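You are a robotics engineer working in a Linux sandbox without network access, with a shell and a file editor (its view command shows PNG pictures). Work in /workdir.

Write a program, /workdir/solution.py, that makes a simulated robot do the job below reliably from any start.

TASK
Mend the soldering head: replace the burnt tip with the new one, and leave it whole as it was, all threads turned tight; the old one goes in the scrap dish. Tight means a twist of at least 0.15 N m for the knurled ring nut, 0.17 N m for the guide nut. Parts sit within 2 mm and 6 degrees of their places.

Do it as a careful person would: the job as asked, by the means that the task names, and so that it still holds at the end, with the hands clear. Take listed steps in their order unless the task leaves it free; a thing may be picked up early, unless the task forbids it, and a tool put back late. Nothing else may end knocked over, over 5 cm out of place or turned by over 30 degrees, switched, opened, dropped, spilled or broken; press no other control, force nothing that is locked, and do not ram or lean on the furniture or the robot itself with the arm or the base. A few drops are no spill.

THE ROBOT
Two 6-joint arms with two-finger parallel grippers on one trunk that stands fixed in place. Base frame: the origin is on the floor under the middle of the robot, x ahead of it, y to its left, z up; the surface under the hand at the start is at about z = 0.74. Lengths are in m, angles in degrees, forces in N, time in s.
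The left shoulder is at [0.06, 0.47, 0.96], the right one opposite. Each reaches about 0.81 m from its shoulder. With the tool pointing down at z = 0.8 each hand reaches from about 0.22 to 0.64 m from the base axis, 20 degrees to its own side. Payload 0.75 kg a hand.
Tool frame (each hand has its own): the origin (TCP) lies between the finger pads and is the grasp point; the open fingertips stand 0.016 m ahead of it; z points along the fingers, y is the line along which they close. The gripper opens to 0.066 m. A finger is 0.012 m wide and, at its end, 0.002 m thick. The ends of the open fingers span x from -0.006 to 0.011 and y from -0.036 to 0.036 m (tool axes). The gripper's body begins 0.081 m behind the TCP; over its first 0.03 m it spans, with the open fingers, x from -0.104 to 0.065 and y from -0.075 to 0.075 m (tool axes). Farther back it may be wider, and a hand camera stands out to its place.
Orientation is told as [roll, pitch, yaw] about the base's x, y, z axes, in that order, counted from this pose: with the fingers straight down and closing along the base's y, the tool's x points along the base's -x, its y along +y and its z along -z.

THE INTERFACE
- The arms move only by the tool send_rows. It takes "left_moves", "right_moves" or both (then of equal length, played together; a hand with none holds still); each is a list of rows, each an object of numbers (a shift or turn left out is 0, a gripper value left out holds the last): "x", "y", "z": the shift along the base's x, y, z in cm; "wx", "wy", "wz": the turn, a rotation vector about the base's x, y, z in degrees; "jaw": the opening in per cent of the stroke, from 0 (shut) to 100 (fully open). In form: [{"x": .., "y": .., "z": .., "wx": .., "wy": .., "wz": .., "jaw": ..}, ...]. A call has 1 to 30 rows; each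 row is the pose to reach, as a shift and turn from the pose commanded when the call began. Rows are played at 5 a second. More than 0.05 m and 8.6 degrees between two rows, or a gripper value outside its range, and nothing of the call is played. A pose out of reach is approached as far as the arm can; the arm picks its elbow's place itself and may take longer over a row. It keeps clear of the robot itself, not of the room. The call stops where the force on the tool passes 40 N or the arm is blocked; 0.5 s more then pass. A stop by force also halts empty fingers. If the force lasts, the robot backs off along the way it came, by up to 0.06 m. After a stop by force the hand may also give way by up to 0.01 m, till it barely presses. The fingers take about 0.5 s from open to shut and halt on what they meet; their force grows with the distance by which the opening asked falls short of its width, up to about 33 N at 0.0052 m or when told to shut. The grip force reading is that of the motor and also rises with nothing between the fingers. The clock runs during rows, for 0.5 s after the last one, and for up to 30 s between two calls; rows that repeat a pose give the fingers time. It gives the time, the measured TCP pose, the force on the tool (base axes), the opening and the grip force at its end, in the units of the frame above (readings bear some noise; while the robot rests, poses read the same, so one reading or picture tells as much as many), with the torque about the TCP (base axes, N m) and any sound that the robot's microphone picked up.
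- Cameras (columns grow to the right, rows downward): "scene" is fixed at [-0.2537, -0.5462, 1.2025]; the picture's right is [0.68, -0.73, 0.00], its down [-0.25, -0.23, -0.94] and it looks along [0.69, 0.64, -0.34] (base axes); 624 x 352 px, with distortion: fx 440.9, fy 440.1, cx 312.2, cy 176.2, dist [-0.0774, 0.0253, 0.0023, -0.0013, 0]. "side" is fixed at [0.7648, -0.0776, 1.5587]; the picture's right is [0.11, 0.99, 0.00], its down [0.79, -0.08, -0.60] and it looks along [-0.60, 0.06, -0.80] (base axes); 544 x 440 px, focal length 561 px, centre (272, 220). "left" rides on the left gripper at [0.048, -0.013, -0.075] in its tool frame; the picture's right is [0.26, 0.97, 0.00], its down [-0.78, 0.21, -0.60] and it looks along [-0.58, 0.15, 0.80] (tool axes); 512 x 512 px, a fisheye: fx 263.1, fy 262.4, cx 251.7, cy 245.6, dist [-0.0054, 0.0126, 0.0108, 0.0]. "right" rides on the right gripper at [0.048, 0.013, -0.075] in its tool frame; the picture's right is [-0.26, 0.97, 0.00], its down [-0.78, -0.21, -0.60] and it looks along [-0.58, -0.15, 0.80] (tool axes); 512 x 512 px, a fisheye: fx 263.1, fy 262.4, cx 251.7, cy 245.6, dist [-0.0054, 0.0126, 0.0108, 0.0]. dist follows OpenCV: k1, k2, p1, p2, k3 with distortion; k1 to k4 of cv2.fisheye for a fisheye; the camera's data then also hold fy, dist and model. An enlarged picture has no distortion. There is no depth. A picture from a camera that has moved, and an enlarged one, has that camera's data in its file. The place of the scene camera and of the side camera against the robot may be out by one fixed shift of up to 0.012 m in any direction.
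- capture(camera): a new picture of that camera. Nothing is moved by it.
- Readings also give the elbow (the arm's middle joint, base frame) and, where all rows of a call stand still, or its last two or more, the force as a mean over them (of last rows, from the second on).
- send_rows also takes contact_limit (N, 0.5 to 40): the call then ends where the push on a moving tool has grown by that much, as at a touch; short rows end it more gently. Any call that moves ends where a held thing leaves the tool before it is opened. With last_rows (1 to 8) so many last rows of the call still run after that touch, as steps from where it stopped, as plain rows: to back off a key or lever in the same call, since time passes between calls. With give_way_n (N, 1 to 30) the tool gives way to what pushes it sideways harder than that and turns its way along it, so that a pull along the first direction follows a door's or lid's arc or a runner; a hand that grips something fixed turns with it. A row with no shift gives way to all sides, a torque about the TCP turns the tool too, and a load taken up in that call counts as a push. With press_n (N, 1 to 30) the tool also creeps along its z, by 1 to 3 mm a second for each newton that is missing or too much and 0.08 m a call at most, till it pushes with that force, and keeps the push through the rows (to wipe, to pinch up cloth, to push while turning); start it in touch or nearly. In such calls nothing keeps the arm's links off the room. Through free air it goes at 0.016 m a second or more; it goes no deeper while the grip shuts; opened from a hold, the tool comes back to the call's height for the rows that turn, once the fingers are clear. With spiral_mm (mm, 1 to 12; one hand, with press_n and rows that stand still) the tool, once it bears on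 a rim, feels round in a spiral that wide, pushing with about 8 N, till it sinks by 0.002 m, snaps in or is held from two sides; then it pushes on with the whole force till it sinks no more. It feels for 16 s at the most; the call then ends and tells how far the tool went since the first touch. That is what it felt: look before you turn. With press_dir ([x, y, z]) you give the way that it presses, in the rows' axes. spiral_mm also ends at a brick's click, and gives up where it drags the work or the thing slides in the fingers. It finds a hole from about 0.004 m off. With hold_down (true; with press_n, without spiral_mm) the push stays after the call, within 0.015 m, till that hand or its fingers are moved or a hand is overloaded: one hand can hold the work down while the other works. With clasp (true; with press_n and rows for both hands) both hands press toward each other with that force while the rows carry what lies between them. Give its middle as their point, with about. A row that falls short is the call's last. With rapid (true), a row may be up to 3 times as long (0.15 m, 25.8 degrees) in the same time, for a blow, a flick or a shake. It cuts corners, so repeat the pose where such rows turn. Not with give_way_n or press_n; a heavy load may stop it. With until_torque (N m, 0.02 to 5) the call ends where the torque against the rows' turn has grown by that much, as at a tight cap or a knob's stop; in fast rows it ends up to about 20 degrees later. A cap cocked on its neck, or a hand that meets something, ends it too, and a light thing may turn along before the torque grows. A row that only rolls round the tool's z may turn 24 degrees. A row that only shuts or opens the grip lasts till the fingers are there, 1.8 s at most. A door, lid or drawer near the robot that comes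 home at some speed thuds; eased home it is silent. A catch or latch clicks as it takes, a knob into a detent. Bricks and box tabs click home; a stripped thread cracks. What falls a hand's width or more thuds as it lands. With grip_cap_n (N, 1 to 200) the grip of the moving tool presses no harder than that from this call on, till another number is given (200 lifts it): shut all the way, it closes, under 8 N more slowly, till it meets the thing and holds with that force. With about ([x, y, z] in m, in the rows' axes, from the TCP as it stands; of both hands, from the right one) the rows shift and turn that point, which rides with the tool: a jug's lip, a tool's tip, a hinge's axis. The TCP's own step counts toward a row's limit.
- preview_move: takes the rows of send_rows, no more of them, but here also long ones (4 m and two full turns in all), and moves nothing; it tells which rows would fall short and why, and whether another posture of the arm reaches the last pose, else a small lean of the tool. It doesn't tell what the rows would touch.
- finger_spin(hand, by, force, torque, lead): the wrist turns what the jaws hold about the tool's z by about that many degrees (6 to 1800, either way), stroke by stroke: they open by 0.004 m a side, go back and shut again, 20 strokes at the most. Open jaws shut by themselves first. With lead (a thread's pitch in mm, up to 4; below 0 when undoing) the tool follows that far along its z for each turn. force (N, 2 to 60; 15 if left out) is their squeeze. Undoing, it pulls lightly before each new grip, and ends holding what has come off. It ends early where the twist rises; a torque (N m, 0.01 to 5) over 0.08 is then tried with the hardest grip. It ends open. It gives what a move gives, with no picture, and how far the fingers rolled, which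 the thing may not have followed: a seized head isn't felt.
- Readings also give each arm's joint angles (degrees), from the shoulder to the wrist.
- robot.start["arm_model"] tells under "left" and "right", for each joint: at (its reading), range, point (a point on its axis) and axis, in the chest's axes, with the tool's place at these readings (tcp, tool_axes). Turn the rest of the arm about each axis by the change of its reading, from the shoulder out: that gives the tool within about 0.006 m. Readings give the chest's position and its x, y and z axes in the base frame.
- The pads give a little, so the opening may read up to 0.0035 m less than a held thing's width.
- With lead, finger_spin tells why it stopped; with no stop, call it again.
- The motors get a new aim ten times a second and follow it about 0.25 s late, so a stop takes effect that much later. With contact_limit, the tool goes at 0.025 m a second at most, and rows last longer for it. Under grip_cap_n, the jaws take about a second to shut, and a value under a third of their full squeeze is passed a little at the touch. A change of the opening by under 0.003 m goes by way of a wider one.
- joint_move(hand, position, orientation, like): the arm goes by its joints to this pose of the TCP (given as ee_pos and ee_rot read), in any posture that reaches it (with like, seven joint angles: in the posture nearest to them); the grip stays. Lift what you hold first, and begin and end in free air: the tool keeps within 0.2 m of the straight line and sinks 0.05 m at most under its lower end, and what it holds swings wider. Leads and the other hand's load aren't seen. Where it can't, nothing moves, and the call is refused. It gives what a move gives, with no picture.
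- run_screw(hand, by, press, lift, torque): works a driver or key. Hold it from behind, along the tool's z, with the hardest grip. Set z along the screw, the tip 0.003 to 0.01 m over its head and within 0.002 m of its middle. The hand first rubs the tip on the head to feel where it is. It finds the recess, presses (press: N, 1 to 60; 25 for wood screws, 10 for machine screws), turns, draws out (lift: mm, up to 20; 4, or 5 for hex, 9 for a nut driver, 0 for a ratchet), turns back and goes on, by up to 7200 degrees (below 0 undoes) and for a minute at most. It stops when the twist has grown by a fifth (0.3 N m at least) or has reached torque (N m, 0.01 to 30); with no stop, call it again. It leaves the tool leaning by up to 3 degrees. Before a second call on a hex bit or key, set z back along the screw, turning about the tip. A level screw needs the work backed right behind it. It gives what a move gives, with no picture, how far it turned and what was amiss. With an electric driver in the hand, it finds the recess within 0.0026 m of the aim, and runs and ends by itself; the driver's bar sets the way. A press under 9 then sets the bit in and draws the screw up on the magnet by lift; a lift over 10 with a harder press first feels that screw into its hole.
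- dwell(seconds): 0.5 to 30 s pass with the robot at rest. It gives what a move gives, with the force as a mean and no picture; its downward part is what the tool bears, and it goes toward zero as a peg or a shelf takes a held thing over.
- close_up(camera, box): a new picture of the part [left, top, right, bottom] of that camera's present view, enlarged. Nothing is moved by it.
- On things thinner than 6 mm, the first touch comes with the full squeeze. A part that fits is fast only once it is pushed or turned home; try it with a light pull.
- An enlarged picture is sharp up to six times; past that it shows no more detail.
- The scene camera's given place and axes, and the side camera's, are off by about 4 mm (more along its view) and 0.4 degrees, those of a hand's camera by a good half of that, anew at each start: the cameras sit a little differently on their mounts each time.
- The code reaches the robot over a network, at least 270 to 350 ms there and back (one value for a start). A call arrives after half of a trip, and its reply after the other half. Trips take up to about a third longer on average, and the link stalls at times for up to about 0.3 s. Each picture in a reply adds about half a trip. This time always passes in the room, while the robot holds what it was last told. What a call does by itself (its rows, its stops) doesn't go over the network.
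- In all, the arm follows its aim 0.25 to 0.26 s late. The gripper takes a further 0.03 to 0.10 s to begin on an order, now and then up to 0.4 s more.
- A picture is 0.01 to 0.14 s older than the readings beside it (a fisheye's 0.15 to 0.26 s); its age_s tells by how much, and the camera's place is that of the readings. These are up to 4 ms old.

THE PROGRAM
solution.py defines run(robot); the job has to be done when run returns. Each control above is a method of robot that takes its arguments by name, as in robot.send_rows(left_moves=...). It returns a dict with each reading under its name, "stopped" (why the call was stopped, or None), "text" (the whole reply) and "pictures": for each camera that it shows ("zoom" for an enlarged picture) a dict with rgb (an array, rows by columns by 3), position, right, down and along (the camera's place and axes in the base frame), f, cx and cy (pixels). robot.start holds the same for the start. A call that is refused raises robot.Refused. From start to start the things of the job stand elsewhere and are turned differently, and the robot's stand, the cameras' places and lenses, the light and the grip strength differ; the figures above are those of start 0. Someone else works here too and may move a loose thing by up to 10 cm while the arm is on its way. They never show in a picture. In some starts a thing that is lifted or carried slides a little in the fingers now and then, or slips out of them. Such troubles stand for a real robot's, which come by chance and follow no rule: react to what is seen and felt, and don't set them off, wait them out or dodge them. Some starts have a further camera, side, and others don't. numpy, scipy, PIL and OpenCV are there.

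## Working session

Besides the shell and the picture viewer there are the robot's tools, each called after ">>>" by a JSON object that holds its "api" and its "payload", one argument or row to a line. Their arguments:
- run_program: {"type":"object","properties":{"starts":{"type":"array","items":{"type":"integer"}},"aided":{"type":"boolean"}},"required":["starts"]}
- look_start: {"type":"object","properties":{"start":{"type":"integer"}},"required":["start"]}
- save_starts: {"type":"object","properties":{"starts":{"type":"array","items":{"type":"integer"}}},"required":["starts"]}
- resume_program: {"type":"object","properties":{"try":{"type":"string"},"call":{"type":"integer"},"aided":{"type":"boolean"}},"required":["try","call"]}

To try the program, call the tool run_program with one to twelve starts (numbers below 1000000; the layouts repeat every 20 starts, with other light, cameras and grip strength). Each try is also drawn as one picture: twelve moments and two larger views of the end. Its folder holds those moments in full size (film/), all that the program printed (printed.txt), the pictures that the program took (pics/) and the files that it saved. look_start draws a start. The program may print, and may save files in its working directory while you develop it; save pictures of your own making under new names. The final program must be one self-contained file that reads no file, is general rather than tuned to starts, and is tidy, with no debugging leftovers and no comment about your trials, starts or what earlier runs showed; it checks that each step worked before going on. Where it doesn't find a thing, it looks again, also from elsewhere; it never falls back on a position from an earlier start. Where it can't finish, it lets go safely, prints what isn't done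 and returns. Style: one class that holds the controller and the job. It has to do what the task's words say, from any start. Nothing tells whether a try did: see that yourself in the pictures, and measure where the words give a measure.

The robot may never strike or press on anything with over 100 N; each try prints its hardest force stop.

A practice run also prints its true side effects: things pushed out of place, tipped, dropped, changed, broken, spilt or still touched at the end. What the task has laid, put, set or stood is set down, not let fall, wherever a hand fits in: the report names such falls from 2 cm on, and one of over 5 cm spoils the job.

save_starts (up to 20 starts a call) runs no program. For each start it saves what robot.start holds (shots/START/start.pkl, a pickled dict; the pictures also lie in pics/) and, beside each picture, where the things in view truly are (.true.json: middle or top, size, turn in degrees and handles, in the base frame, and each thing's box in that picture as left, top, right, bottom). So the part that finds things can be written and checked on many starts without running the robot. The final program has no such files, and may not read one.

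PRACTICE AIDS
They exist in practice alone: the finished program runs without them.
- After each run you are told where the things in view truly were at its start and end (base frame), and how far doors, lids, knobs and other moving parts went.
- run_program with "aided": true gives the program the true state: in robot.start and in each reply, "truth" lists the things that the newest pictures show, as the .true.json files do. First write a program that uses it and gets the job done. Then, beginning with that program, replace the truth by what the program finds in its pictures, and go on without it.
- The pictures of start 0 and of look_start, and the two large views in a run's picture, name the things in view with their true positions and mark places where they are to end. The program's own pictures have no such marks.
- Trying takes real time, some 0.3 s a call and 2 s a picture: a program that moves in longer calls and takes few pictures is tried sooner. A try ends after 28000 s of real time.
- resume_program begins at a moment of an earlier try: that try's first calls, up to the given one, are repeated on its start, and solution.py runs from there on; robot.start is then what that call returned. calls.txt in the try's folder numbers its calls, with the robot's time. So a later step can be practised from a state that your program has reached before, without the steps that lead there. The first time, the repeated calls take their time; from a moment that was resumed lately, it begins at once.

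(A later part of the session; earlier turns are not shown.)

View /workdir/runs/048_start3011/film.png

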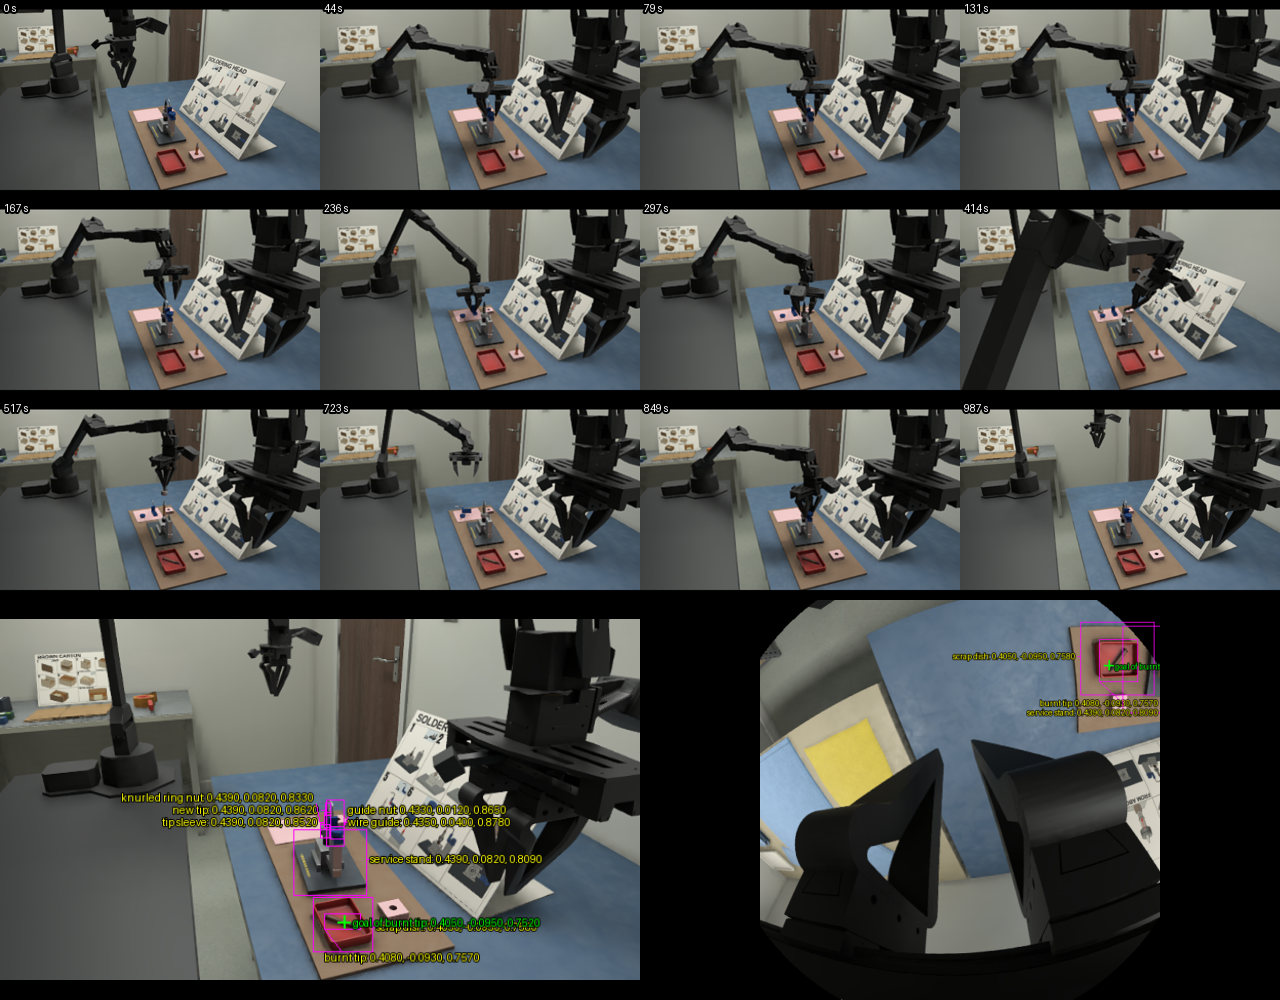

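View /workdir/runs/048_start3002/film.png

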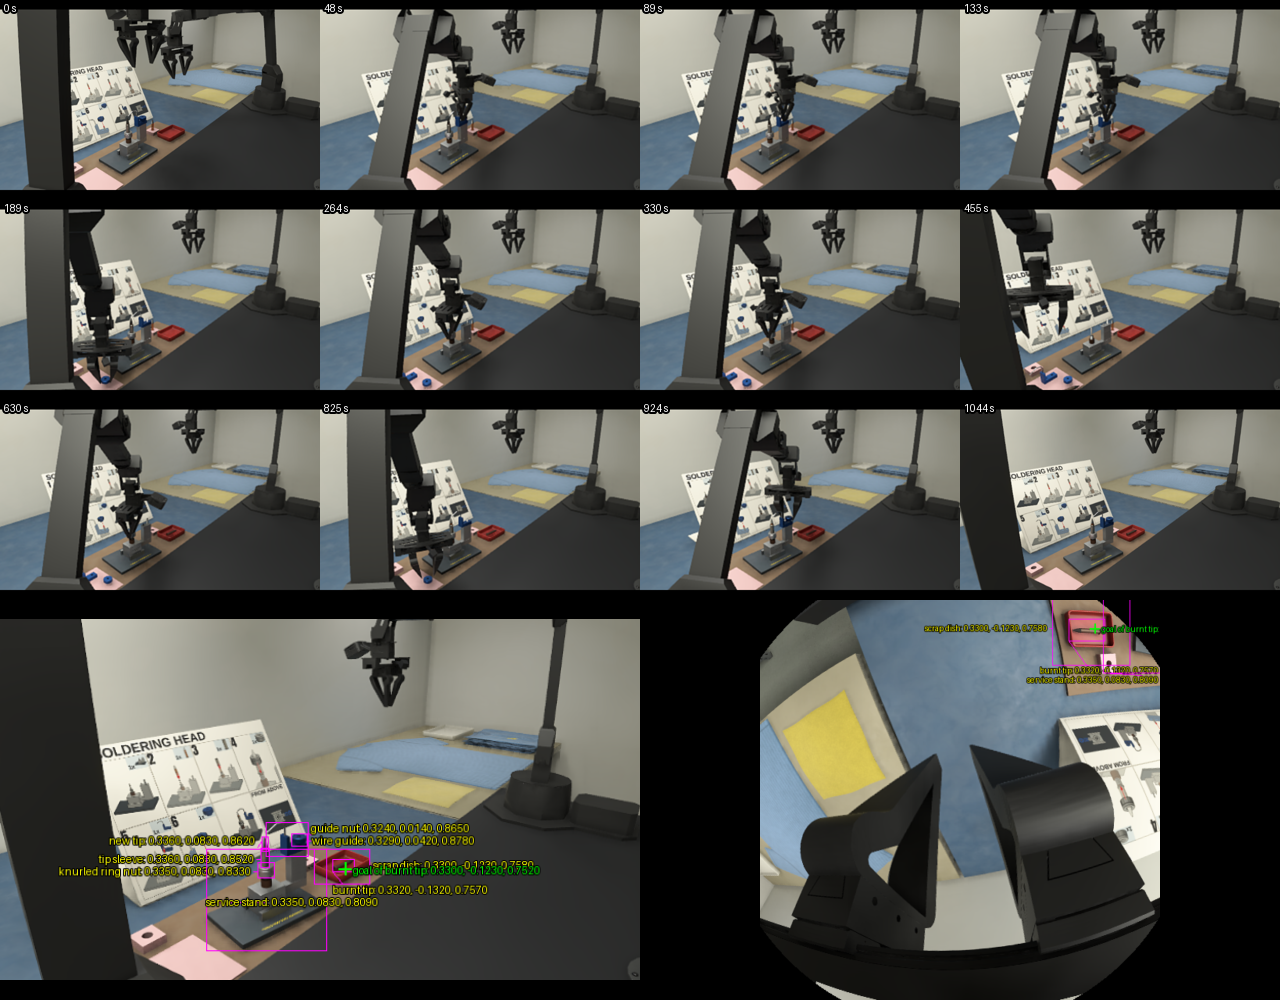

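```bash
cd /workdir && sed -n 1,22p solution.py && sed -n 470,900p solution.py
```

```text
"""Replaces the burnt tip of a soldering head.

The hand cameras find each thing by fitting the outline of its model to the edges in a picture. The head is taken
apart onto the pad (guide nut, wire guide, sleeve with ring nut), the burnt tip is laid in the scrap dish, and the
head is put together again with the new tip. Each nut is drawn tight by the twist felt at the wrist.
"""

import itertools
import math
from types import SimpleNamespace as Record

import cv2
import numpy as np
from scipy.linalg import block_diag
from scipy.spatial.transform import Rotation

# Lengths are in mm, angles in degrees unless named otherwise; a pose is a 4 x 4 matrix.
EY, EZ = np.eye(3)[1:]


# ---------------------------------------------------------------- poses

STRAIGHT_ELBOW = 14.0


def chain_of(model, chest):
    """The six moving joints of an arm, with its tool's pose at their given readings."""
    moving = [k for k, axis in enumerate(model["axis"]) if np.any(axis)]
    take = lambda name: np.array(model[name], float)[moving]
    axes = Rotation.from_matrix(np.array(model["tool_axes"]).T).as_matrix()
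    return Record(moving=moving, at=take("at"), range=take("range"), axes=unit(take("axis")),
                  points=take("point") * 1000 + chest, tool=pose(np.array(model["tcp"]) * 1000 + chest, axes))


def forward(chain, joints, slopes=False):
    """Tool pose at these joint angles; with `slopes` also its shift and turn per degree."""
    m, columns = np.eye(4), []
    for point, axis, angle in zip(chain.points, chain.axes, joints - chain.at):
        columns.append((apply(m, point), m[:3, :3] @ axis))
        m = m @ about(point, axis * angle)
    m = m @ chain.tool
    if not slopes:
        return m
    points, axes = np.array(columns).transpose(1, 0, 2)
    return m, np.c_[np.radians(np.cross(axes, m[:3, 3] - points)), axes].T


def row_steps(chain, start, end):
    """Joint angles that lead from `start` to `end` in steps of which each fits into a row."""
    most = (45, 8.3 if np.any(start[:5] != end[:5]) else 23.5)
    for count in itertools.count(max(math.ceil(np.abs(end - start).max() / 23.5), 1)):
        steps = np.linspace(start, end, count + 1)
        tools = [forward(chain, step) for step in steps]
        ways = np.array([difference(a, b).reshape(2, 3) for a, b in zip(tools, tools[1:])])
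        if (np.linalg.norm(ways, axis=2) <= most).all():
            return steps[1:]


def solve(chain, goal, joints):
    """Joint angles near `joints` that bring the tool to `goal`, and what is left of the way."""
    weights = np.array([1, 1, 1, 3, 3, 3.0])
    for _ in range(40):
        tool, slopes = forward(chain, joints, True)
        miss, slopes = difference(tool, goal) * weights, slopes * weights[:, None]
        if np.linalg.norm(miss) < 0.005:
            break
        step = np.linalg.solve(slopes.T @ slopes + 0.01 * np.eye(6), slopes.T @ miss)
        joints = joints + step * min(1.0, 15 / max(np.abs(step).max(), 1e-9))
        joints[2] = max(joints[2], STRAIGHT_ELBOW)
    return joints, np.linalg.norm(miss)


# ---------------------------------------------------------------- the kit and the hand
# The board and the stand have their origin on the floor, under the soldering head's axis.

STUD = np.array([0.0, -70.0, 0.0])
HOLDER = np.array([72.0, 165.0, 0.0])
NEW_TIP_BLOCK = np.array([50.0, -180.0, 0.0])
TABLE_TOP, BOARD_TOP = 740.0, 748.0
NEW_TIP_SEAT = pose(NEW_TIP_BLOCK + BOARD_TOP * EZ)
UPRIGHT = (0, 0)
SPARE_SHELVES = ((60, 215), (-28, 125), (-70, -125), (0, -135), (-60, -215), (0, -245), (75, 115))
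OVERHEAD = 925.0    # what moves above this height passes over the whole kit


def block_with_hole(at, radius):
    return [box((at[0] - 20, at[0] + 20), (at[1] - 20, at[1] + 20), (BOARD_TOP, 762)),
            lathe([], [(radius, 762)], at)]


BOARD = [
    box((-109.8, 109.8), (-279.7, 240), (TABLE_TOP, BOARD_TOP), 1.1),
    box((-90.4, 34.4), (110.1, 220.2), (BOARD_TOP, 750.8)),      # pad
    *block_with_hole(HOLDER, 8.3),
    *block_with_hole(NEW_TIP_BLOCK, 6.7),
]
STAND = [
    box((-54, 54), (-83.9, 83.9), (BOARD_TOP, 761.6), 1.0),      # base
    box((-18.95, 18.95), (-24.7, 24.7), (757, 804), 1.25),       # body of the head
    box((19.35, 26.8), (-29.7, 29.7), (761, 775.5)),             # rails
    box((-26.8, -19.35), (-29.7, 29.7), (761, 775.5)),
    box((-7.75, 7.75), (-79.75, -25), (777.7, 793.6)),           # arm and post of the guide
    box((-7.75, 7.75), (-79.75, -46.35), (793, 847.8)),
    lathe([(9, 804), (9, 818), (5.85, 818), (5.85, 830), (5, 830), (5, 832), (2, 832), (2, 856.6), (1.3, 857.4)],
          [(9, 804), (9, 818), (5, 832)]),                       # collar, thread and heater rod
    lathe([(3, 848), (3, 869), (2, 870)], [(3, 848), (2, 870)], STUD),
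    lathe([(2, 848), (2, 854.5), (1, 856)], [(2, 848), (1, 856)], (0, -52, 0)),    # dowel pin
]

# Each loose part has its origin in the middle of its foot.
TIP = [lathe([(6.1, 0.2), (6.1, 1.6), (4.5, 2), (4.5, 44.2), (3.45, 50.6), (0.9, 60)], [(6.1, 0.2)])]
SLEEVE = [lathe([(7.6, 0.2), (7.6, 1.6), (6.2, 2), (6.2, 35.6), (4.8, 36)],
                [(7.6, 0.2), (6.2, 2), (6.2, 35.6), (4.8, 36)])]
RING_NUT = [lathe([(13.1, 0.8), (13.1, 11), (13, 11), (13, 16), (12.5, 16.5)],
                  [(13.1, 0.8), (12.5, 16.5), (6.55, 16.5)])]
GUIDE_NUT = [lathe([(6.9, 0), (6.9, 5.4), (12.5, 5.4), (12.5, 13.5), (11.8, 14)],
                   [(12.5, 5.4), (12.5, 13.5), (3.33, 14.05)])]
WIRE = [(0, 28.8, 34), (0, 28.8, 52.8), (0, 32.8, 56.6), (0, 46.4, 58.4), (0, 66.7, 48.1)]
GUIDE = [box((-9, 9), (-12, 32), (0, 10)), box((-9, 9), (25.7, 32), (9, 34)),
         lathe([], [(2.3, 10)], (0, 18.1, 0)), lathe([], [(3.3, 10)]),
         *(rod(a, b, 1.6) for a, b in zip(WIRE, WIRE[1:]))]
DISH = [box((-46, 46), (-30, 30), (0, 4), creases=False),
        *(box((-48, 48), (y - 1.8, y + 1.8), (1, 19), 1.0) for y in (-32.5, 32.5)),
        *(box((x - 1.8, x + 1.8), (-32, 32), (1, 19), 1.0) for x in (-48.3, 48.3))]
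DISH_MOUTH = lattice(range(-42, 43, 2), range(-26, 27, 2), (18,))
# The stretch of the table on which things are sought; behind it is the space in which the leaflet stands.
TABLE_FRONT, LEAFLET_FRONT = -220.0, 125.0
SURROUNDINGS = [box((-900, 900), (-900, 900), (600, TABLE_TOP)),
                box((LEAFLET_FRONT, 500), (-400, 400), (TABLE_TOP, 1005), top=((284, 500), (-400, 400)))]
# Points on the gripper's body, its camera and the wrist, in the tool frame.
GRIPPER_BODY = np.r_[lattice(np.linspace(-104, 65, 12), np.linspace(-75, 75, 11), (-81, -111)),
                     lattice((35, 62), (-25, 0, 25), (-70,)), lattice((-50, 50), (-50, 50), (-160, -230))]
WRIST = np.array([0.0, 0.0, -200.0])


def resting(spot, floor, heading, rest):
    """Pose of a part on a level floor; `rest` is the tilt of its axis and the height of its origin."""
    return pose((spot[0], spot[1], floor + rest[1]), heading * EZ) @ pose(turn=rest[0] * EY)


def fingers(gap, back=-25.0):
    """The two finger wedges in the tool frame, from their tips to `back`."""
    share = (16 - back) / 41
    x = (-1.9 - 14.6 * share, 8.0 + 7.9 * share)
    y = np.array([-0.1 + 4.1 * share, 1.7 + 18.7 * share]) + gap / 2
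    return [box(x, side * y, (back, 16), top=((-1.9, 8.0), side * (gap / 2 + np.array([-0.1, 1.7]))), creases=False)
            for side in (1, -1)]


def finger_points(gap):
    edges = np.concatenate([finger.edges for finger in fingers(gap, -80)])
    return np.linspace(edges[:, 0], edges[:, 1], 13).reshape(-1, 3)


def pointing(heading, lean=0.0):
    """Tool axes with the fingers down, closing across `heading` and leaning out along it."""
    return (pose(turn=heading * EZ) @ pose(turn=-lean * EY))[:3, :3] @ np.diag([-1.0, 1.0, -1.0])


# ---------------------------------------------------------------- how the arms behave

STROKE = 66.0
HARDEST_GRIP = 200
LONGEST_REACH = 594.0    # from the shoulder to the wrist
TRUNK_FRONT = 235.0    # the wrist stays ahead of this, clear of the robot's body
PARKED = np.array([10.0, 0, 90, 0, 90, 10])
ROLL = np.eye(6)[5]
# Commanded minus reached joint angle after a move downward (first row) and upward (second row).
LAGS = np.array([[-0.15, -1.9, -0.85, -0.18, -0.2, -0.18], [0.12, -0.25, -0.1, 0.18, 0.2, 0.18]])
LAG_PLAY = np.array([0.15, 0.7, 0.4, 0.12, 0.15, 0.12])
LEARNING = np.array([0.3, 0.5, 0.25, 0.15, 0.15, 0.15])
STILL = np.array([0.025, 0.08, 0.06, 0.06, 0.06, 0.15])
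# How far the true joint angles lie from their readings, and how that changes over a long move.
SLIP = (1, 1, 1, 2.5, 2.5, 3)
SLIP_DRIFT = np.array([0.03, 0.05, 0.05, 0.15, 0.15, 0.15])
ROOT_DRIFT = np.array([0.4, 0.4, 0.5, 0, 0, 0])
# Leans of the hand against a part's axis with which the part is fitted.
LEANS = (0, 3, 6, 10, 15, 20, 25, 30, 35, -3, -6, -15, -25, -35)
# Share of an outline that has to lie on a picture's edges, and the same for a grey part whose place is known.
AGREEMENT, FAINT = 0.45, 0.35
# Proof asked of a picture for a part that is sought in the open, and for one that peeps out of another.
CERTAIN, PLAIN = 2.0, 1.0
# How far a held part is taken to have shifted and turned in the fingers, first and when it is not seen there.
PLAY_IN_FINGERS = ((0.3, 0.05, 1, 0.2, 1.5, 0.2), (3, 0.6, 5, 2, 8, 2), (5, 0.6, 6, 2, 25, 2))
# Twist readings (N m) that tell of a nut that meets its seat, that is well past tight, and that turns no farther.
SNUG, TIGHT, SOLID = 0.1, 0.29, 0.4


# ---------------------------------------------------------------- the controller and the job

class Trouble(Exception):
    """A step that could not be done; `missing` is a thing that has to be found before the next try."""

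    def __init__(self, text, missing=None):
        super().__init__(text)
        self.missing = missing


class SolderingHeadRepair:
    """Keeps a tree of frames (arms, cameras, things) whose places a Kalman filter takes from pictures."""

    def __init__(self, robot):
        self.robot = robot
        self.frames, self.doubt = [], np.zeros((0, 0))
        self.arms = [self.new_arm(name) for name in ("left", "right")]
        self.board = self.new_frame("board", None, np.eye(4), np.zeros(6), BOARD, (0, 0, 750), large=True)
        self.stand = self.new_frame("stand", self.board, np.eye(4), (1, 1, 0, 0, 0, 1), STAND, (0, -10, 790), True)
        self.dish = self.new_frame("scrap dish", self.board, np.eye(4), np.zeros(6), DISH, 10 * EZ)

        self.guide_nut = self.new_part("guide nut", GUIDE_NUT, STUD + 858 * EZ, height=14, width=23.2, opening=32,
                                       hold=(0, 0, 13), ledges=(6,), thread=6.0, pitch=1.0, stroke=70,
                                       stances=(-90, 90), shelf=(-60, 145), falls=((90, 12.5), (44, 4.8), (180, 14)))
        self.guide = self.new_part("wire guide", GUIDE, STUD + 848 * EZ, height=34, width=17.3, opening=32,
                                   hold=(0, 25.5, 11), ledges=(22, 8), headings=(-90, 90), oblong=26, shelf=(0, 150),
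                                   falls=((90, 9), (-90, 9)), shifts=((0, -15.5, -2.5),))
        self.ring_nut = self.new_part("ring nut", RING_NUT, 825 * EZ, height=16, width=23.8, opening=34,
                                      hold=(0, 0, 10.5), ledges=(62.5, 29.5), thread=4.5, pitch=0.75, stroke=180,
                                      stances=range(-180, 180, 30), shelf=(-58, 194), falls=((90, 13), (180, 16.5)),
                                      grey=True)
        self.sleeve = self.new_part("sleeve", SLEEVE, 834 * EZ, height=36, width=11.2, opening=26, squeeze=11,
                                    hold=(0, 0, 31), ledges=(67, 52), shelf=(-58, 194), falls=((94, 13),), grey=True)
        self.old_tip, self.new_tip = (
            self.new_part(name, TIP, 832 * EZ, height=60, width=7.5, opening=17, hold=(0, 0, 36), ledges=(25.4,),
                          shelf=SPARE_SHELVES[0], falls=((92, 6.1),), shifts=((0, 0, 0), (0, 0, -14)))
            for name in ("burnt tip", "new tip"))
        self.assume(self.new_tip, self.board, NEW_TIP_SEAT, (0.6, 0.6, 0.1, 0.5, 0.5, 0))
        self.parts = [self.guide_nut, self.guide, self.ring_nut, self.sleeve, self.old_tip, self.new_tip]
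        self.sense(robot.start)

    # ------------------------------------------------------------ frames and their doubt

    def new_frame(self, name, parent, place, spread, solids=(), middle=(0, 0, 0), large=False):
        frame = Record(name=name, parent=parent, place=place, solids=solids, middle=np.array(middle, float),
                       large=large, grey=False, chain=None, slot=slice(len(self.doubt), len(self.doubt) + 6))
        self.doubt = block_diag(self.doubt, np.diag(np.square(spread, dtype=float)))
        self.frames.append(frame)
        return frame

    def new_arm(self, name):
        start = self.robot.start
        chain = chain_of(start["arm_model"][name], np.array(start["chest position"]) * 1000)
        root = self.new_frame(f"{name} shoulder", None, np.eye(4), (3, 3, 3, 0, 0, 0))
        arm = self.new_frame(name, root, None, SLIP, middle=(3, 0, 0))
        mount = inverse(chain.tool) @ view_of(start["pictures"][name]).told
        camera = self.new_frame(f"{name} camera", arm, mount, (2, 2, 2, 0.2, 0.2, 0.2))
        vars(arm).update(chain=chain, camera=camera, told_mount=mount, slip=np.zeros(6), seen_at=chain.at,
                         aim=chain.at, aim_known=False, lags=LAGS.copy(), load=None, parked=False,
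                         undoing=-np.sign(chain.axes[5] @ chain.tool[:3, 2]) * ROLL)
        return arm

    def new_part(self, name, solids, home, height, hold, **traits):
        """A part of the head.

        hold: the point that goes between the pads; width, opening: finger gaps on it and round it;
        ledges: heights over its seat at which it may catch going on; shelf: where it waits on the pad;
        headings, oblong: those at which a part that is not round is held, and how much wider it is crosswise;
        falls, shifts: the ways in which it rests when it has fallen over, and how far from `hold` it is then taken;
        thread, pitch: of a nut; stroke, stances: the free turn of the hand, and headings of its middle.
        """
        part = self.new_frame(name, self.stand, pose(home), (0.2, 0.2, 0.1, 0, 0, 0), solids, height / 2 * EZ)
        vars(part).update(headings=None, oblong=0, thread=0.0, shifts=((0, 0, 0),), squeeze=HARDEST_GRIP)
        vars(part).update(traits, home=pose(home), hold=np.array(hold, float), height=height)
        return part

    def where(self, frame):
        """Believed pose of a frame in the base frame; an arm's frame is that of its tool."""
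        own = forward(frame.chain, frame.joints + frame.slip) if frame.chain else frame.place
        return own if frame.parent is None else self.where(frame.parent) @ own

    def slopes(self, frame):
        """How a frame shifts and turns (base axes) with each value that the filter estimates."""
        if frame is None:
            return np.zeros((6, len(self.doubt)))
        slopes = self.slopes(frame.parent)
        if frame.chain:
            tool, own = forward(frame.chain, frame.joints + frame.slip, True)
            slopes[:, frame.slot] = adjoint(pose(tool[:3, 3])) @ own
        else:
            slopes[:, frame.slot] = adjoint(self.where(frame) @ pose(frame.middle))
        return slopes

    def slopes_between(self, frame, other):
        """The same against another frame, in the first one's axes and about its middle."""
        return adjoint(inverse(self.where(frame) @ pose(frame.middle))) @ (self.slopes(frame) - self.slopes(other))

    def revise(self, change):
        for frame in self.frames:
            step = change[frame.slot]
            if frame.chain:
                frame.slip = frame.slip + step
            else:
                frame.place = frame.place @ about(frame.middle, step[3:], step[:3])

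    def loosen(self, frame, spread, axes=None):
        """Admits that a frame may have moved by that much, in its own axes or in those of a base pose."""
        into = np.eye(6) if axes is None else adjoint(inverse(self.where(frame) @ pose(frame.middle)) @ axes)
        self.doubt[frame.slot, frame.slot] += into @ np.diag(np.square(spread)) @ into.T

    def assume(self, frame, parent, place, spread):
        """Puts a frame at a place of another one, in whose axes the spread is told; what was believed is forgotten."""
        frame.parent, frame.place = parent, place
        self.doubt[frame.slot], self.doubt[:, frame.slot] = 0, 0
        self.loosen(frame, spread, self.where(frame) @ pose(frame.middle, place[:3, :3].T))

    def attach(self, frame, parent):
        """Lets a frame, where it is, ride on another one."""
        change = np.eye(len(self.doubt))
        change[frame.slot] = self.slopes_between(frame, parent)
        self.doubt = change @ self.doubt @ change.T
        frame.parent, frame.place = parent, inverse(self.where(parent)) @ self.where(frame)

    def spin(self, part, place):
        """Redraws the frame of a round part, turned about its axis so that it has this base pose."""
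        turn = inverse(self.where(part)) @ place
        change = np.eye(len(self.doubt))
        change[part.slot, part.slot] = adjoint(inverse(turn))
        self.doubt = change @ self.doubt @ change.T
        part.place = part.place @ turn

    # ------------------------------------------------------------ readings and moves

    def sense(self, reply):
        for arm in self.arms:
            read = lambda key: np.array(reply[f"{arm.name}_{key}"], float)
            axes = Rotation.from_euler("xyz", read("ee_rot"), degrees=True).as_matrix() @ pointing(0)
            arm.joints = solve(arm.chain, pose(read("ee_pos") * 1000, axes), read("joint angles")[arm.chain.moving])[0]
            arm.gap, arm.force, arm.torque = read("finger_gap") * 1000, read("contact_force"), read("wrist_torque")
            arm.solids = fingers(arm.gap)
        return reply

    def hand(self, arm, joints):
        """True pose of the tool at these joint readings."""
        return arm.parent.place @ forward(arm.chain, joints + arm.slip)

    def joints_for(self, arm, goal, near=None):
        """Joint readings at which the tool truly is at `goal`, else None; without `near`, wrist unflipped."""
        start = PARKED if near is None else near + arm.slip
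        joints, miss = solve(arm.chain, inverse(arm.parent.place) @ goal, start)
        joints = joints - arm.slip
        low, high = arm.chain.range.T + [[2], [-2]]
        if near is None:
            joints[5], low[3:], high[3:] = wrap(joints[5]), (-80, 12, -165), (80, 120, 165)
        return joints if miss < 0.05 and ((low < joints) & (joints < high)).all() else None

    def wrist_from_shoulder(self, arm, goal):
        return apply(goal, WRIST) - apply(arm.parent.place, arm.chain.points[1])

    def leant(self, arm, goal):
        """The tool pose, leaning outward as far as the arm needs to reach it."""
        for _ in range(60):
            reach = self.wrist_from_shoulder(arm, goal)
            if np.linalg.norm(reach) < LONGEST_REACH:
                break
            goal = about(apply(goal, 8 * EZ), unit(np.cross(goal[:3, 2], reach))) @ goal
        return goal

    def swing_to(self, arm, joints):
        """Free-air move by the joints; it also makes the commanded pose known."""
        goal = forward(arm.chain, joints)
        angles = Rotation.from_matrix(goal[:3, :3] @ pointing(0)).as_euler("xyz", degrees=True)
        like = np.zeros(7)
        like[arm.chain.moving] = joints
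        self.sense(self.robot.joint_move(hand=arm.name, position=(goal[:3, 3] / 1000).tolist(),
                                         orientation=angles.tolist(), like=like.tolist()))
        arm.aim, arm.aim_known = joints.copy(), True

    def regain_aim(self, arm):
        if not arm.aim_known:
            self.swing_to(arm, arm.joints + arm.lags.mean(0))

    def send(self, arm, aims, gaps=None, **options):
        """Plays commanded joint angles, and finger gaps, as rows; returns why they stopped early."""
        legs = zip([arm.aim, *aims], aims, gaps or [None] * len(aims))
        steps = [(step, gap) for start, end, gap in legs for step in row_steps(arm.chain, start, end)]
        for first in range(0, len(steps), 30):
            origin, rows = forward(arm.chain, arm.aim), []
            for aim, gap in steps[first:first + 30]:
                way = difference(origin, forward(arm.chain, aim)) * [0.1, 0.1, 0.1, 1, 1, 1]
                rows.append(dict(zip(("x", "y", "z", "wx", "wy", "wz"), way.tolist())))
                if gap is not None:
                    rows[-1]["jaw"] = 100 * gap / STROKE
            reply = self.sense(self.robot.send_rows(**{f"{arm.name}_moves": rows}, **options))
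            stop = reply["stopped"] or ("held short of its goal" if "out of reach" in reply["text"] else None)
            arm.aim = aim
            if stop or "press_n" in options:
                arm.aim, arm.aim_known = arm.joints + np.clip(0, *arm.lags), False
            if arm.load and (arm.gap < arm.load.width - 4 or "left the tool" in (stop or "")):
                self.lose(arm)
            if stop:
                return stop
        return None

    def follow(self, arm, path, gap=None, free=True):
        """Leads the joints along a path, taking up each one's friction lag where it sets off."""
        at, lag, aims = arm.joints, arm.aim - arm.joints, []
        way = np.zeros(6, int)
        for joints in path:
            way = np.where(np.abs(joints - at) > STILL, np.sign(joints - at), way).astype(int)
            at = np.where(np.abs(joints - at) > STILL, joints, at)
            aims.append((at, way))
        sets_off = np.array([next((way[k] for _, way in aims if way[k]), 0) for k in range(6)])
        lag_for = lambda way: np.where(way == 0, lag, np.where(way > 0, arm.lags[1], arm.lags[0]))
        aims = [arm.joints + lag_for(sets_off)] + [at + lag_for(np.where(way, way, sets_off)) for at, way in aims]
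        before, farthest = arm.joints, aims[-1]
        aims += [farthest, at + arm.lags.mean(0)]
        stop = self.send(arm, aims, [gap] * len(aims))
        if stop:
            raise Trouble(f"the {arm.name} arm was {stop}")
        for k in np.flatnonzero(np.abs(at - before) > 2 * STILL) if free and arm.aim_known else ():
            side = int(way[k] > 0)
            learnt = arm.lags[side, k] + LEARNING[k] * (farthest[k] - arm.joints[k] - arm.lags[side, k])
            arm.lags[side, k] = np.clip(learnt, LAGS[side, k] - LAG_PLAY[k], LAGS[side, k] + LAG_PLAY[k])

    def glide(self, arm, goal, speed=100.0, gap=None, free=True):
        """Moves the tool on a straight line, leaning it where the arm would fall short."""
        start = self.where(arm)
        way = difference(start, goal)
        path = [arm.joints]
        for share in eased(max(7 * np.linalg.norm(way[:3]) / speed, np.linalg.norm(way[3:]) / 5)):
            path.append(self.joints_for(arm, self.leant(arm, between(start, goal, share)), path[-1]))
            if path[-1] is None:
                raise Trouble(f"the {arm.name} hand cannot reach {np.round(goal[:3, 3])}")
        self.follow(arm, path[1:], gap, free)

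    def sweep(self, arm, goal):
        """Moves through free air to a tool pose, with each joint turning evenly."""
        start, joints = arm.joints, self.joints_for(arm, self.leant(arm, goal))
        if joints is None:
            raise Trouble(f"the {arm.name} arm has no posture for {np.round(goal[:3, 3])}")
        way = difference(self.where(arm), self.hand(arm, joints))
        count = max(np.linalg.norm(way[:3]) / 27, np.linalg.norm(way[3:]) / 5, np.abs(joints - start).max() / 7)
        self.follow(arm, [start + share * (joints - start) for share in eased(count)])

    def miss(self, arm, goal, point):
        """Shift that `point` of the tool still has to make, and the turn, to be at `goal`."""
        now = self.where(arm)
        return np.r_[apply(goal, point) - apply(now, point), difference(now, goal)[3:]]

    def nudge(self, arm, goal, point):
        """Brings a point of the tool over its goal with the wrist alone, whose steps are finest."""
        miss = self.miss(arm, goal, point)
        slopes = np.array([self.miss(arm, self.hand(arm, arm.joints + step), point) for step in np.eye(6)[3:]]).T
        weights = np.array([1, 1, 0.05, 0.3, 0.3, 0.3])
        step = np.linalg.lstsq(slopes * weights[:, None], miss * weights, rcond=None)[0]
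        step = np.r_[0, 0, 0, step * (np.abs(step) > STILL[3:] / 2)]
        lag = np.where(step > 0, arm.lags[1], arm.lags[0])
        self.send(arm, [np.where(step != 0, arm.joints + step + lag, arm.aim)])

    def settle(self, arm, goal, across, point=(0, 0, 10), height=1.6):
        """Corrects till a point of the tool is that near its goal, asking less with each try."""
        for patience in np.linspace(1, 1.6, 12):
            miss = self.miss(arm, goal, point) / patience
            if np.linalg.norm(miss[:2]) > max(2.2, across) or abs(miss[2]) > height or np.linalg.norm(miss[3:]) > 1:
```

```bash
cd /workdir && sed -n 900,1320p solution.py
```

```text
            if np.linalg.norm(miss[:2]) > max(2.2, across) or abs(miss[2]) > height or np.linalg.norm(miss[3:]) > 1:
                self.glide(arm, goal, 30)
            elif np.linalg.norm(miss[:2]) > across:
                self.nudge(arm, goal, point)
            else:
                return
        miss = self.miss(arm, goal, point)
        if np.linalg.norm(miss[:2]) > across + 3 or abs(miss[2]) > height + 4 or np.linalg.norm(miss[3:]) > 4:
            arm.aim, arm.aim_known = arm.joints, False
            raise Trouble(f"the {arm.name} hand does not get to its place")

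    def set_gap(self, arm, gap, squeeze=HARDEST_GRIP):
        self.send(arm, [arm.aim] * 2, [gap] * 2, grip_cap_n=squeeze)

    # ------------------------------------------------------------ seeing

    def picture(self, arm):
        return self.noted(arm, self.robot.capture(camera=arm.name)["pictures"][arm.name])

    def enlarged(self, whole, point, size):
        """Close-up of `size` mm around a point, from the camera that took the whole picture."""
        spot = apply(inverse(self.where(whole.arm.camera)), point)
        half = np.clip(whole.focal[0] * math.atan2(size / 2, np.linalg.norm(spot)), 43, 130)
        u, v = np.clip(project(whole, spot), half, whole.size - half)
        window = [int(u - half), int(v - half), int(u + half), int(v + half)]
        return self.noted(whole.arm, self.robot.close_up(camera=whole.arm.name, box=window)["pictures"]["zoom"])

    def noted(self, arm, picture):
        """View of a hand camera; the farther the arm has moved, the less its calibration is trusted."""
        view = view_of(picture)
        view.arm = arm
        arm.joints = solve(arm.chain, view.told @ inverse(arm.told_mount), arm.joints)[0]
        moved = 0.03 + min(np.linalg.norm((arm.joints - arm.seen_at) * [1, 1, 1, 0.5, 0.5, 0.2]) / 30, 1.0)
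        arm.seen_at = arm.joints
        self.loosen(arm, SLIP_DRIFT * math.sqrt(moved))
        self.loosen(arm.parent, ROOT_DRIFT * math.sqrt(moved))
        return view

    def in_the_way(self, view, *bodies):
        """Poses in camera axes and solids of all that may hide these bodies."""
        back = inverse(self.where(view.arm.camera))
        things = [(thing, thing.solids) for thing in (self.board, self.stand, self.dish, *self.parts)]
        things += [(arm, fingers(arm.gap, -70)) for arm in self.arms]
        return [(back @ self.where(thing), solids) for thing, solids in things if thing not in bodies]

    def observe(self, view, body, near=None, proof=0.0):
        """Fits a body's outline to a view and, if it agrees, revises all frames by it.

        `near` is its pose in camera axes, where a search has told that already.
        `proof` asks for more than the least agreement, the more so the fewer points of the outline are seen.
        """
        camera = view.arm.camera
        expect = lambda: inverse(self.where(camera)) @ self.where(body)
        slopes = self.slopes_between(body, camera)
        sight = apply(inverse(expect()), np.zeros(3)) - body.middle
        depth, turn = (0.001, 0.04) if body.large else (0.005, 0.3)
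        floor = block_diag(0.06 ** 2 * np.eye(3) + np.outer(sight, sight) * depth ** 2, np.eye(3) * turn ** 2)
        doubt = slopes @ self.doubt @ slopes.T + floor
        others = self.in_the_way(view, body)
        if near is None:
            fit = track(view, expect(), doubt, body, others)
        else:
            fit = fit_pose(view, near, expect(), doubt, body, others)
        miss = offset(expect(), fit.place, body.middle)
        fit.surprise = math.sqrt(miss @ np.linalg.solve(doubt, miss))
        view.fit = fit
        least = FAINT if body.grey and not proof else AGREEMENT
        if fit.points < 20 or fit.agreement < least + proof / math.sqrt(fit.points) or fit.surprise > 7:
            return False
        gain = self.doubt @ slopes.T @ np.linalg.inv(doubt)
        self.revise(gain @ miss)
        left = offset(expect(), fit.place, body.middle) - (miss - slopes @ gain @ miss)
        self.revise(gain @ left)
        self.doubt = self.doubt - gain @ (doubt - fit.doubt) @ gain.T
        return True

    def look(self, arm):
        """Takes a picture, and from it the hand's place against as much of the kit as is in view."""
        view = self.picture(arm)
        for widening in (1, 3):
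            shown = {body.name: (self.observe(view, body), view.fit.points) for body in (self.stand, self.board)}
            if not any(points > 180 and not seen for seen, points in shown.values()):
                return view
            if not shown["board"][0]:
                self.loosen(arm, widening * 5 * SLIP_DRIFT)
            self.loosen(self.stand, widening * np.array([2, 2, 0, 0, 0, 1.5]))
        if not any(seen for seen, _ in shown.values()):
            raise Trouble(f"the {arm.name} camera does not see the kit", self.board)
        return view

    def inspect(self, whole, part, proof=0.0):
        """Takes a part's place from a close-up; tells whether it was seen."""
        middle, size = apply(self.where(part), part.middle), 90 if part.headings else max(50, 1.6 * part.height)
        return self.observe(self.enlarged(whole, middle, size), part, proof=proof)

    # ------------------------------------------------------------ finding things

    def find_kit(self, view, first):
        """Searches the table in front of the robot for the board with the stand on it."""
        back = inverse(self.where(view.arm.camera))
        kit = Record(solids=BOARD + STAND, middle=self.board.middle)
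        places = [pose(at, heading * EZ) for at in lattice((300, 400, 500), range(-100, 301, 100))
                  for heading in range(-8, 9, 4)]
        fits = search(view, back, places, 100, 6, (6.0, 6, 6, 3, 3, 2), kit,
                      [(back @ self.where(view.arm), fingers(view.arm.gap, -70))])
        if not fits or fits[0].agreement < 0.48 or fits[0].points < 300:
            return False
        if first:
            found = inverse(back) @ fits[0].place
            level = pose(apply(found, kit.middle) * [1, 1, 0], heading_of(found) * EZ)
            self.assume(self.board, None, level, (30, 30, 2, 0, 0, 6))
        return self.observe(view, self.stand, fits[0].place) and self.observe(view, self.board)

    def find_dish(self, view):
        """Finds the dish by its colour, then by its outline."""
        board = self.where(self.board)
        patch = red_patch(view, inverse(self.where(view.arm.camera)) @ board, np.array([0, -150, BOARD_TOP + 14]))
        if patch is None or not (88 < patch.sides[0] < 125 and 62 < patch.sides[1] < 95):
            return False
        on_board = clearance(patch.place[None, :3, 3] - 18 * EZ, BOARD[:1])[0] < 15
        level = raised(patch.place, (BOARD_TOP if on_board else TABLE_TOP) - patch.place[2, 3])
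        self.assume(self.dish, self.board, level, (5, 5, 0.3, 0.3, 0.3, 4))
        self.observe(view, self.dish)
        return True

    def not_red_in_dish(self, view, *sought):
        """The points of the dish's mouth that are in sight and yet do not look red."""
        mouth = apply(inverse(self.where(view.arm.camera)) @ self.where(self.dish), DISH_MOUTH)
        seen = in_sight(view, mouth, self.in_the_way(view, self.dish, *sought))
        return DISH_MOUTH[seen[~looks_red(view, project(view, mouth[seen]))]]

    def find_in_dish(self, view, tip):
        """Looks into the dish, from right over it, for a patch of a tip's size."""
        eye = apply(inverse(self.where(self.dish)), self.where(view.arm.camera)[:3, 3])
        patch = self.not_red_in_dish(view, tip) if np.linalg.norm(eye[:2]) < 130 and self.find_dish(view) else ()
        if not 0.035 < len(patch) / len(DISH_MOUTH) < 0.16:
            return False
        lying = resting(patch.mean(0), 4, 0, tip.falls[0]) @ pose(-tip.middle)
        self.expect(tip, self.board, self.dish.place @ lying, (5, 5, 1, 1, 1, 45))
        return True

    def floor_under(self, spot):
        """Height of what a small thing would rest on at this spot of the board's frame."""
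        column = lattice([spot[0]], [spot[1]], np.arange(TABLE_TOP, 762.1, 0.2))
        floors = (np.eye(4), BOARD), (self.stand.place, STAND[:1]), (self.dish.place, DISH[:1])
        inside = [clearance(apply(inverse(place), column), solids) < 0.05 for place, solids in floors]
        return column[np.any(inside, axis=0), 2].max(initial=TABLE_TOP)

    def with_rider(self, part):
        """A part, and the ring nut if that rides on it."""
        return [each for each in self.parts if part in (each, each.parent)]

    def expect(self, part, parent, place, spread):
        """Takes a part to be at a place; a ring nut that rides on it has sunk onto the floor or its thread."""
        self.assume(part, parent, place, spread)
        for nut in self.parts:
            if nut.parent is part:
                on_thread = inverse(part.home) @ raised(nut.home, nut.thread)
                self.assume(nut, part, on_thread if parent is self.stand else np.eye(4), (0.3, 0.3, 0.5, 0.5, 0.5, 0))

    def find_seated(self, whole, part):
        """Looks for a part at the places where it can be caught: upright or, on the stud's end, askew."""
        last = float(np.clip(self.risen(part), 0, part.thread)) if part.parent is self.stand else part.thread
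        lifts = dict.fromkeys((last, part.thread, part.thread / 2, 0, *part.ledges[1:]))
        seats = [(self.stand, raised(part.home, lift), 3) for lift in lifts]
        if part is self.guide_nut:
            seats.append((self.stand, raised(part.home, part.thread + 1), 16))
        if part is self.new_tip:
            seats.append((self.board, NEW_TIP_SEAT, 3))
        if part is self.old_tip:
            seats.append((self.sleeve.parent, self.sleeve.place, 3))
        for parent, place, tilt in seats:
            across = 0.4 + tilt / 10
            self.expect(part, parent, place, (across, across, 1.5, tilt, tilt, 6 if part.headings else 0))
            if self.inspect(whole, part, CERTAIN if parent is self.stand else PLAIN):
                return True
        return False

    def find_fallen(self, whole, part, around):
        """Searches a square of the floor, around a spot of the board's frame, for a part at rest."""
        tiles = around + lattice(range(-45, 46, 30), range(-45, 46, 30))
        tiles = tiles[(TABLE_FRONT < tiles[:, 0]) & (tiles[:, 0] < LEAFLET_FRONT)]
        if not len(tiles):
            return False
        view = self.enlarged(whole, apply(self.where(self.board), around), 230)
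        back, bodies = inverse(self.where(view.arm.camera)) @ self.where(self.board), self.with_rider(part)
        others = self.in_the_way(view, *bodies)
        overlook(view, others)
        places = []
        for spot in tiles:
            floor = self.floor_under(spot)
            places += [resting(spot, floor, heading, rest) for rest in (UPRIGHT, *part.falls)
                       for heading in (range(0, 360, 9) if rest[0] % 180 or part.headings else (0,))]
        body = Record(solids=[solid for each in bodies for solid in each.solids], middle=part.middle)
        for fit in search(view, back, places, 30, 2, (2, 2, 1.5, 1.5, 1.5, 4), body, others)[:3]:
            place = inverse(back) @ fit.place
            axis = apply(raised(place, 4), np.linspace(4, part.height - 4, 5)[:, None] * EZ)
            free = self.room_for(part, axis, (self.board, self.stand, self.dish, *self.parts)) > 3
            if fit.agreement > 0.4 and free and axis[:, 0].mean() < LEAFLET_FRONT:
                self.expect(part, self.board, place, (1.5, 1.5, 2, 3, 3, 2))
                if self.inspect(whole, part, CERTAIN):
                    return True
        return False

    def find_part(self, whole, part):
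        """Searches a view for a part, from under the hand outward."""
        under = apply(inverse(self.where(self.board)), self.where(whole.arm)[:3, 3]) * [1, 1, 0] + BOARD_TOP * EZ
        squares = sorted(lattice((-120, 0, 120), (-120, 0, 120)), key=np.linalg.norm)
        return (part is self.old_tip and self.find_in_dish(whole, part) or self.find_seated(whole, part)
                or any(self.find_fallen(whole, part, under + shift) for shift in squares))

    def look_around(self, point, found):
        """Takes a hand to a point, and to places about it, till `found(arm)` is true."""
        for shift in ((0, 0, 0), (-30, -140, 0), (-30, 140, 0), (-110, 0, 0), (70, -70, 0), (70, 70, 0), (0, -260, 0)):
            choices = []
            for arm in [arm for arm in self.arms if arm.load] or self.arms:
                outward = bearing(point + shift - arm.chain.points[0])
                goal = self.leant(arm, self.overhead(arm, pose(point + shift, pointing(outward))))
                strain = self.strain(arm, goal)
                if strain < math.inf and lean_of(goal) < 30 and self.joints_for(arm, goal) is not None:
                    choices.append((strain + 0.5 * arm.parked, arm, goal))
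            if choices:
                _, arm, goal = min(choices, key=lambda choice: choice[0])
                self.travel(arm, goal)
                if not arm.load:
                    self.set_gap(arm, STROKE)
                if found(arm):
                    return True
        return False

    def find_again(self, thing):
        """Looks for the kit, the dish or a part, beginning over the place where it was last known to be."""
        def found(arm):
            if thing is self.board:
                return self.find_kit(self.picture(arm), True)
            return self.find_dish(self.look(arm)) if thing is self.dish else self.find_part(self.look(arm), thing)

        parent, place = thing.parent, thing.place
        if not self.look_around(apply(self.where(thing), thing.middle) + 260 * thing.large * EZ, found):
            self.assume(thing, parent, place, (3, 3, 3, 3, 3, 3))
            raise Trouble(f"the {thing.name} was not found", thing)

    def survey(self):
        """Calibrates the hand cameras by the fingers, and finds the kit and the dish."""
        views = []
        for arm in self.arms:
            view = self.noted(arm, self.robot.start["pictures"][arm.name])
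            self.observe(self.enlarged(view, apply(self.where(arm), (5, 0, 5)), 98), arm)
            if self.find_kit(view, not views):
                views.insert(0, view)
        if not views:
            self.board.place = pose((380, 20, 0))
            self.find_again(self.board)
        if not any(self.find_dish(view) for view in views):
            self.dish.place = pose((0, -210, TABLE_TOP))
            self.find_again(self.dish)

    # ------------------------------------------------------------ choosing arms, grips and places

    def strain(self, arm, goal, lift=0.0, spare=0.0):
        """How awkward a tool pose is for an arm; infinite if it, or a lift from it, leaves no reach to spare."""
        if lean_of(goal) > 66 or abs(goal[2, 1]) > 0.56 or apply(goal, WRIST)[0] < TRUNK_FRONT:
            return math.inf
        reach = self.wrist_from_shoulder(arm, goal)
        stretch = max(np.linalg.norm(reach), np.linalg.norm(reach + lift * EZ))
        if stretch > LONGEST_REACH - spare:
            return math.inf
        roll = wrap(heading_of(goal) + 180 - bearing(reach))
        return (roll / 120) ** 2 + lean_of(goal) / 6 + 10 * abs(goal[2, 1]) + max(stretch - 540, 0) / 100

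    def has_postures(self, arm, goal):
        """Whether an arm can be at a tool pose, and overhead on its way there."""
        return all(self.joints_for(arm, at) is not None for at in (goal, self.leant(arm, self.overhead(arm, goal))))

    def gaps_for(self, part, grip):
        """Finger gaps on a part and round it, for a tool pose in its frame."""
        return np.array([part.width, part.opening]) + part.oblong * (abs(grip[1, 1]) > 0.7)

    def crowding(self, goal, part, gap):
        """How short of room the open hand is, handling a part at this tool pose: 0 is roomy, 1 just fits."""
        things = [(self.where(thing), thing.solids) for thing in (self.board, self.stand, self.dish, *self.parts)
                  if thing not in self.with_rider(part)] + [(self.where(self.board), SURROUNDINGS)]
        worst = 0.0
        for points, beside, below, leeway in ((GRIPPER_BODY, 12, 6, 5), (finger_points(gap), 3, 0, 2.4)):
            points = apply(raised(goal, beside - below), points)
            least = min(clearance(apply(inverse(place), points), solids).min() for place, solids in things)
            worst = max(worst, (beside - least) / leeway)
        return worst

    def off_floor(self, goal, width):
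        """A tool pose, raised if need be so that the fingertips, shut on a part, stay just off the floor."""
        tips = apply(inverse(self.where(self.board)) @ goal, finger_points(width + 2))
        return raised(goal, max(self.floor_under(tips[tips[:, 2].argmin()]) + 0.5 - tips[:, 2].min(), 0))

    def easiest(self, arm, part, grip, places, lift):
        """Least cost, and the place among several that has it, of handling a part with this arm and grip."""
        spare, fits = (0, 1.4) if arm.load else (4, 1.0)
        strains, best = [self.strain(arm, place @ grip, lift, spare) for place in places], (math.inf, None)
        width, opening = self.gaps_for(part, grip)
        for index in np.argsort(strains):
            if strains[index] >= best[0]:
                break
            goal = self.off_floor(places[index] @ grip, width)
            crowding = self.crowding(goal, part, opening) if goal[2, 3] < (places[index] @ grip)[2, 3] + 9 else math.inf
            cost = strains[index] + 12 * crowding
            if crowding < fits and cost < best[0] and self.has_postures(arm, goal):
                best = cost, places[index]
        return best

    def grip_on(self, part, heading, lean=0.0, shift=(0, 0, 0)):
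        """Tool pose in a part's frame; a nut is held on the axis of the wrist's roll."""
        return pose(part.hold + shift, pointing(heading, lean)) @ pose((0 if part.thread else -3, 0, -8))

    def takes(self, part, place):
        """The ways to take a part that rests at a base pose."""
        if tilt_of(place) < 25:
            grips = [self.grip_on(part, heading, lean) for heading in part.headings or (0,) for lean in LEANS]
        else:
            grips = [self.grip_on(part, heading, lean, shift) for heading in ((0, 180) if part.headings else (0,))
                     for lean in range(-180, 180, 6) for shift in part.shifts]
        starts = [place] if part.headings else spun(place)
        ways = [(arm, grip, *self.easiest(arm, part, grip, starts, part.ledges[0] + 8))
                for arm in self.arms for grip in grips]
        return [Record(arm=arm, grip=grip, cost=cost, start=start)
                for arm, grip, cost, start in ways if cost < math.inf]

    def best_take(self, part, takes, site):
        """The best of the ways to take a part with which it can also be put at a site, else None."""
        spots, best = [self.where(site.frame) @ place for place in site.places], (math.inf, None)
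        for take in sorted(takes, key=lambda take: take.cost):
            if take.cost < best[0]:
                cost = take.cost + self.easiest(take.arm, part, take.grip, spots, site.entry + 8)[0]
                best = (cost, take) if cost < best[0] else best
        return best[1]

    def plan_turning(self, nut, way):
        """Arm, and its tool pose in the stand's frame, from which a nut's strokes begin (way 1 undoes)."""
        stand, choices = self.where(self.stand), []
        for arm in self.arms:
            for stance in nut.stances:
                goal = self.leant(arm, stand @ nut.home @ self.grip_on(nut, stance))
                choices.append((self.strain(arm, goal), arm, goal))
        for _, arm, goal in sorted(choices, key=lambda choice: choice[0]):
            joints = self.joints_for(arm, goal)
            if joints is not None and abs(joints[5]) + nut.stroke / 2 < 168 and lean_of(goal) < 10:
                return arm, inverse(stand) @ goal @ pose(turn=way * nut.stroke / 2 * EZ)
        raise Trouble(f"no arm can turn the {nut.name}")

    def room_for(self, part, points, things):
        """Distance from points of the board's frame to the nearest of some things, a part itself aside."""
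        points = apply(self.where(self.board), points)
        return min(clearance(apply(inverse(self.where(thing)), points), thing.solids).min()
                   for thing in things if thing not in self.with_rider(part))

    def room_aside(self, part, place):
        """How far the axis of a part, at a place of the board's frame, is from the loose things."""
        axis = apply(place, lattice((0,), (0, part.hold[1]), np.linspace(5, part.height, 4)))
        return self.room_for(part, axis, (self.stand, self.dish, *self.parts))

    def shelves(self, part, rest=UPRIGHT, heading=0):
        """Sites on the board, a part's own first, that are free for it to be set down at."""
        sites = []
        for spot in dict.fromkeys((part.shelf, *SPARE_SHELVES)):
            place = resting(spot, self.floor_under(spot), heading, rest)
            if rest is UPRIGHT:
                places = [place] if part.headings else spun(place)
            else:
                places = spun(place @ pose(-part.middle), (0, 180))
            if self.room_aside(part, places[0]) > 18:
                sites.append(Record(frame=self.board, places=places, ledges=(), across=2.0, play=5,
                                    entry=9 * (len(self.with_rider(part)) - 1)))
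        return sites

    def stopovers(self, part, wanted):
        """Where a part can wait for a new grip, upright or lying, so that it can be brought on from there."""
        rest = UPRIGHT if part.headings else part.falls[0]
        turned = [site for heading in (180, 135, 225, 90, 270, 45, 315) for site in self.shelves(part, rest, heading)]
        for site in self.shelves(part) + turned:
            takes = self.takes(part, self.where(self.board) @ site.places[0])
            if any(self.best_take(part, takes, onward) for onward in wanted):
                yield site

    # ------------------------------------------------------------ getting there

    def overhead(self, arm, goal):
        """Tool pose over `goal` at which the hand and its load pass over the kit."""
        points = np.r_[finger_points(arm.gap), GRIPPER_BODY]
        if arm.load:
            points = np.r_[points, apply(arm.load.place, lattice((-12, 12), (-12, 12), (-9, arm.load.height)))]
        return raised(goal, max(OVERHEAD - apply(goal, points)[:, 2].min(), 0))

    def rise(self, arm):
        self.regain_aim(arm)
        above = self.overhead(arm, self.where(arm))
        if above[2, 3] > self.where(arm)[2, 3] + 6:
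            self.glide(arm, above, 130)

    def park(self, arm):
        if not arm.parked:
            self.rise(arm)
            self.swing_to(arm, PARKED)
            arm.parked = True

    def travel(self, arm, goal):
        """Takes the hand, above everything, to the place over `goal`; the other arm makes way."""
        for other in self.arms:
            if other is not arm:
                self.park(other)
        arm.parked = False
        self.rise(arm)
        self.sweep(arm, self.overhead(arm, goal))

    def reach_round(self, arm, part, goal):
        """Brings the open fingers round a part; `goal()` tells the tool pose as it is known by now."""
        hover, opening = part.height - part.hold[2] + 17, self.gaps_for(part, inverse(self.where(part)) @ goal())[1]
        self.travel(arm, goal())
        self.look(arm)
        self.glide(arm, raised(goal(), hover), 130, max(opening, 25))
        if not self.inspect(self.look(arm), part):
            raise Trouble(f"the {part.name} is not where it was", part)
        self.settle(arm, self.leant(arm, raised(goal(), hover - 3)), 1.5, height=5)
```

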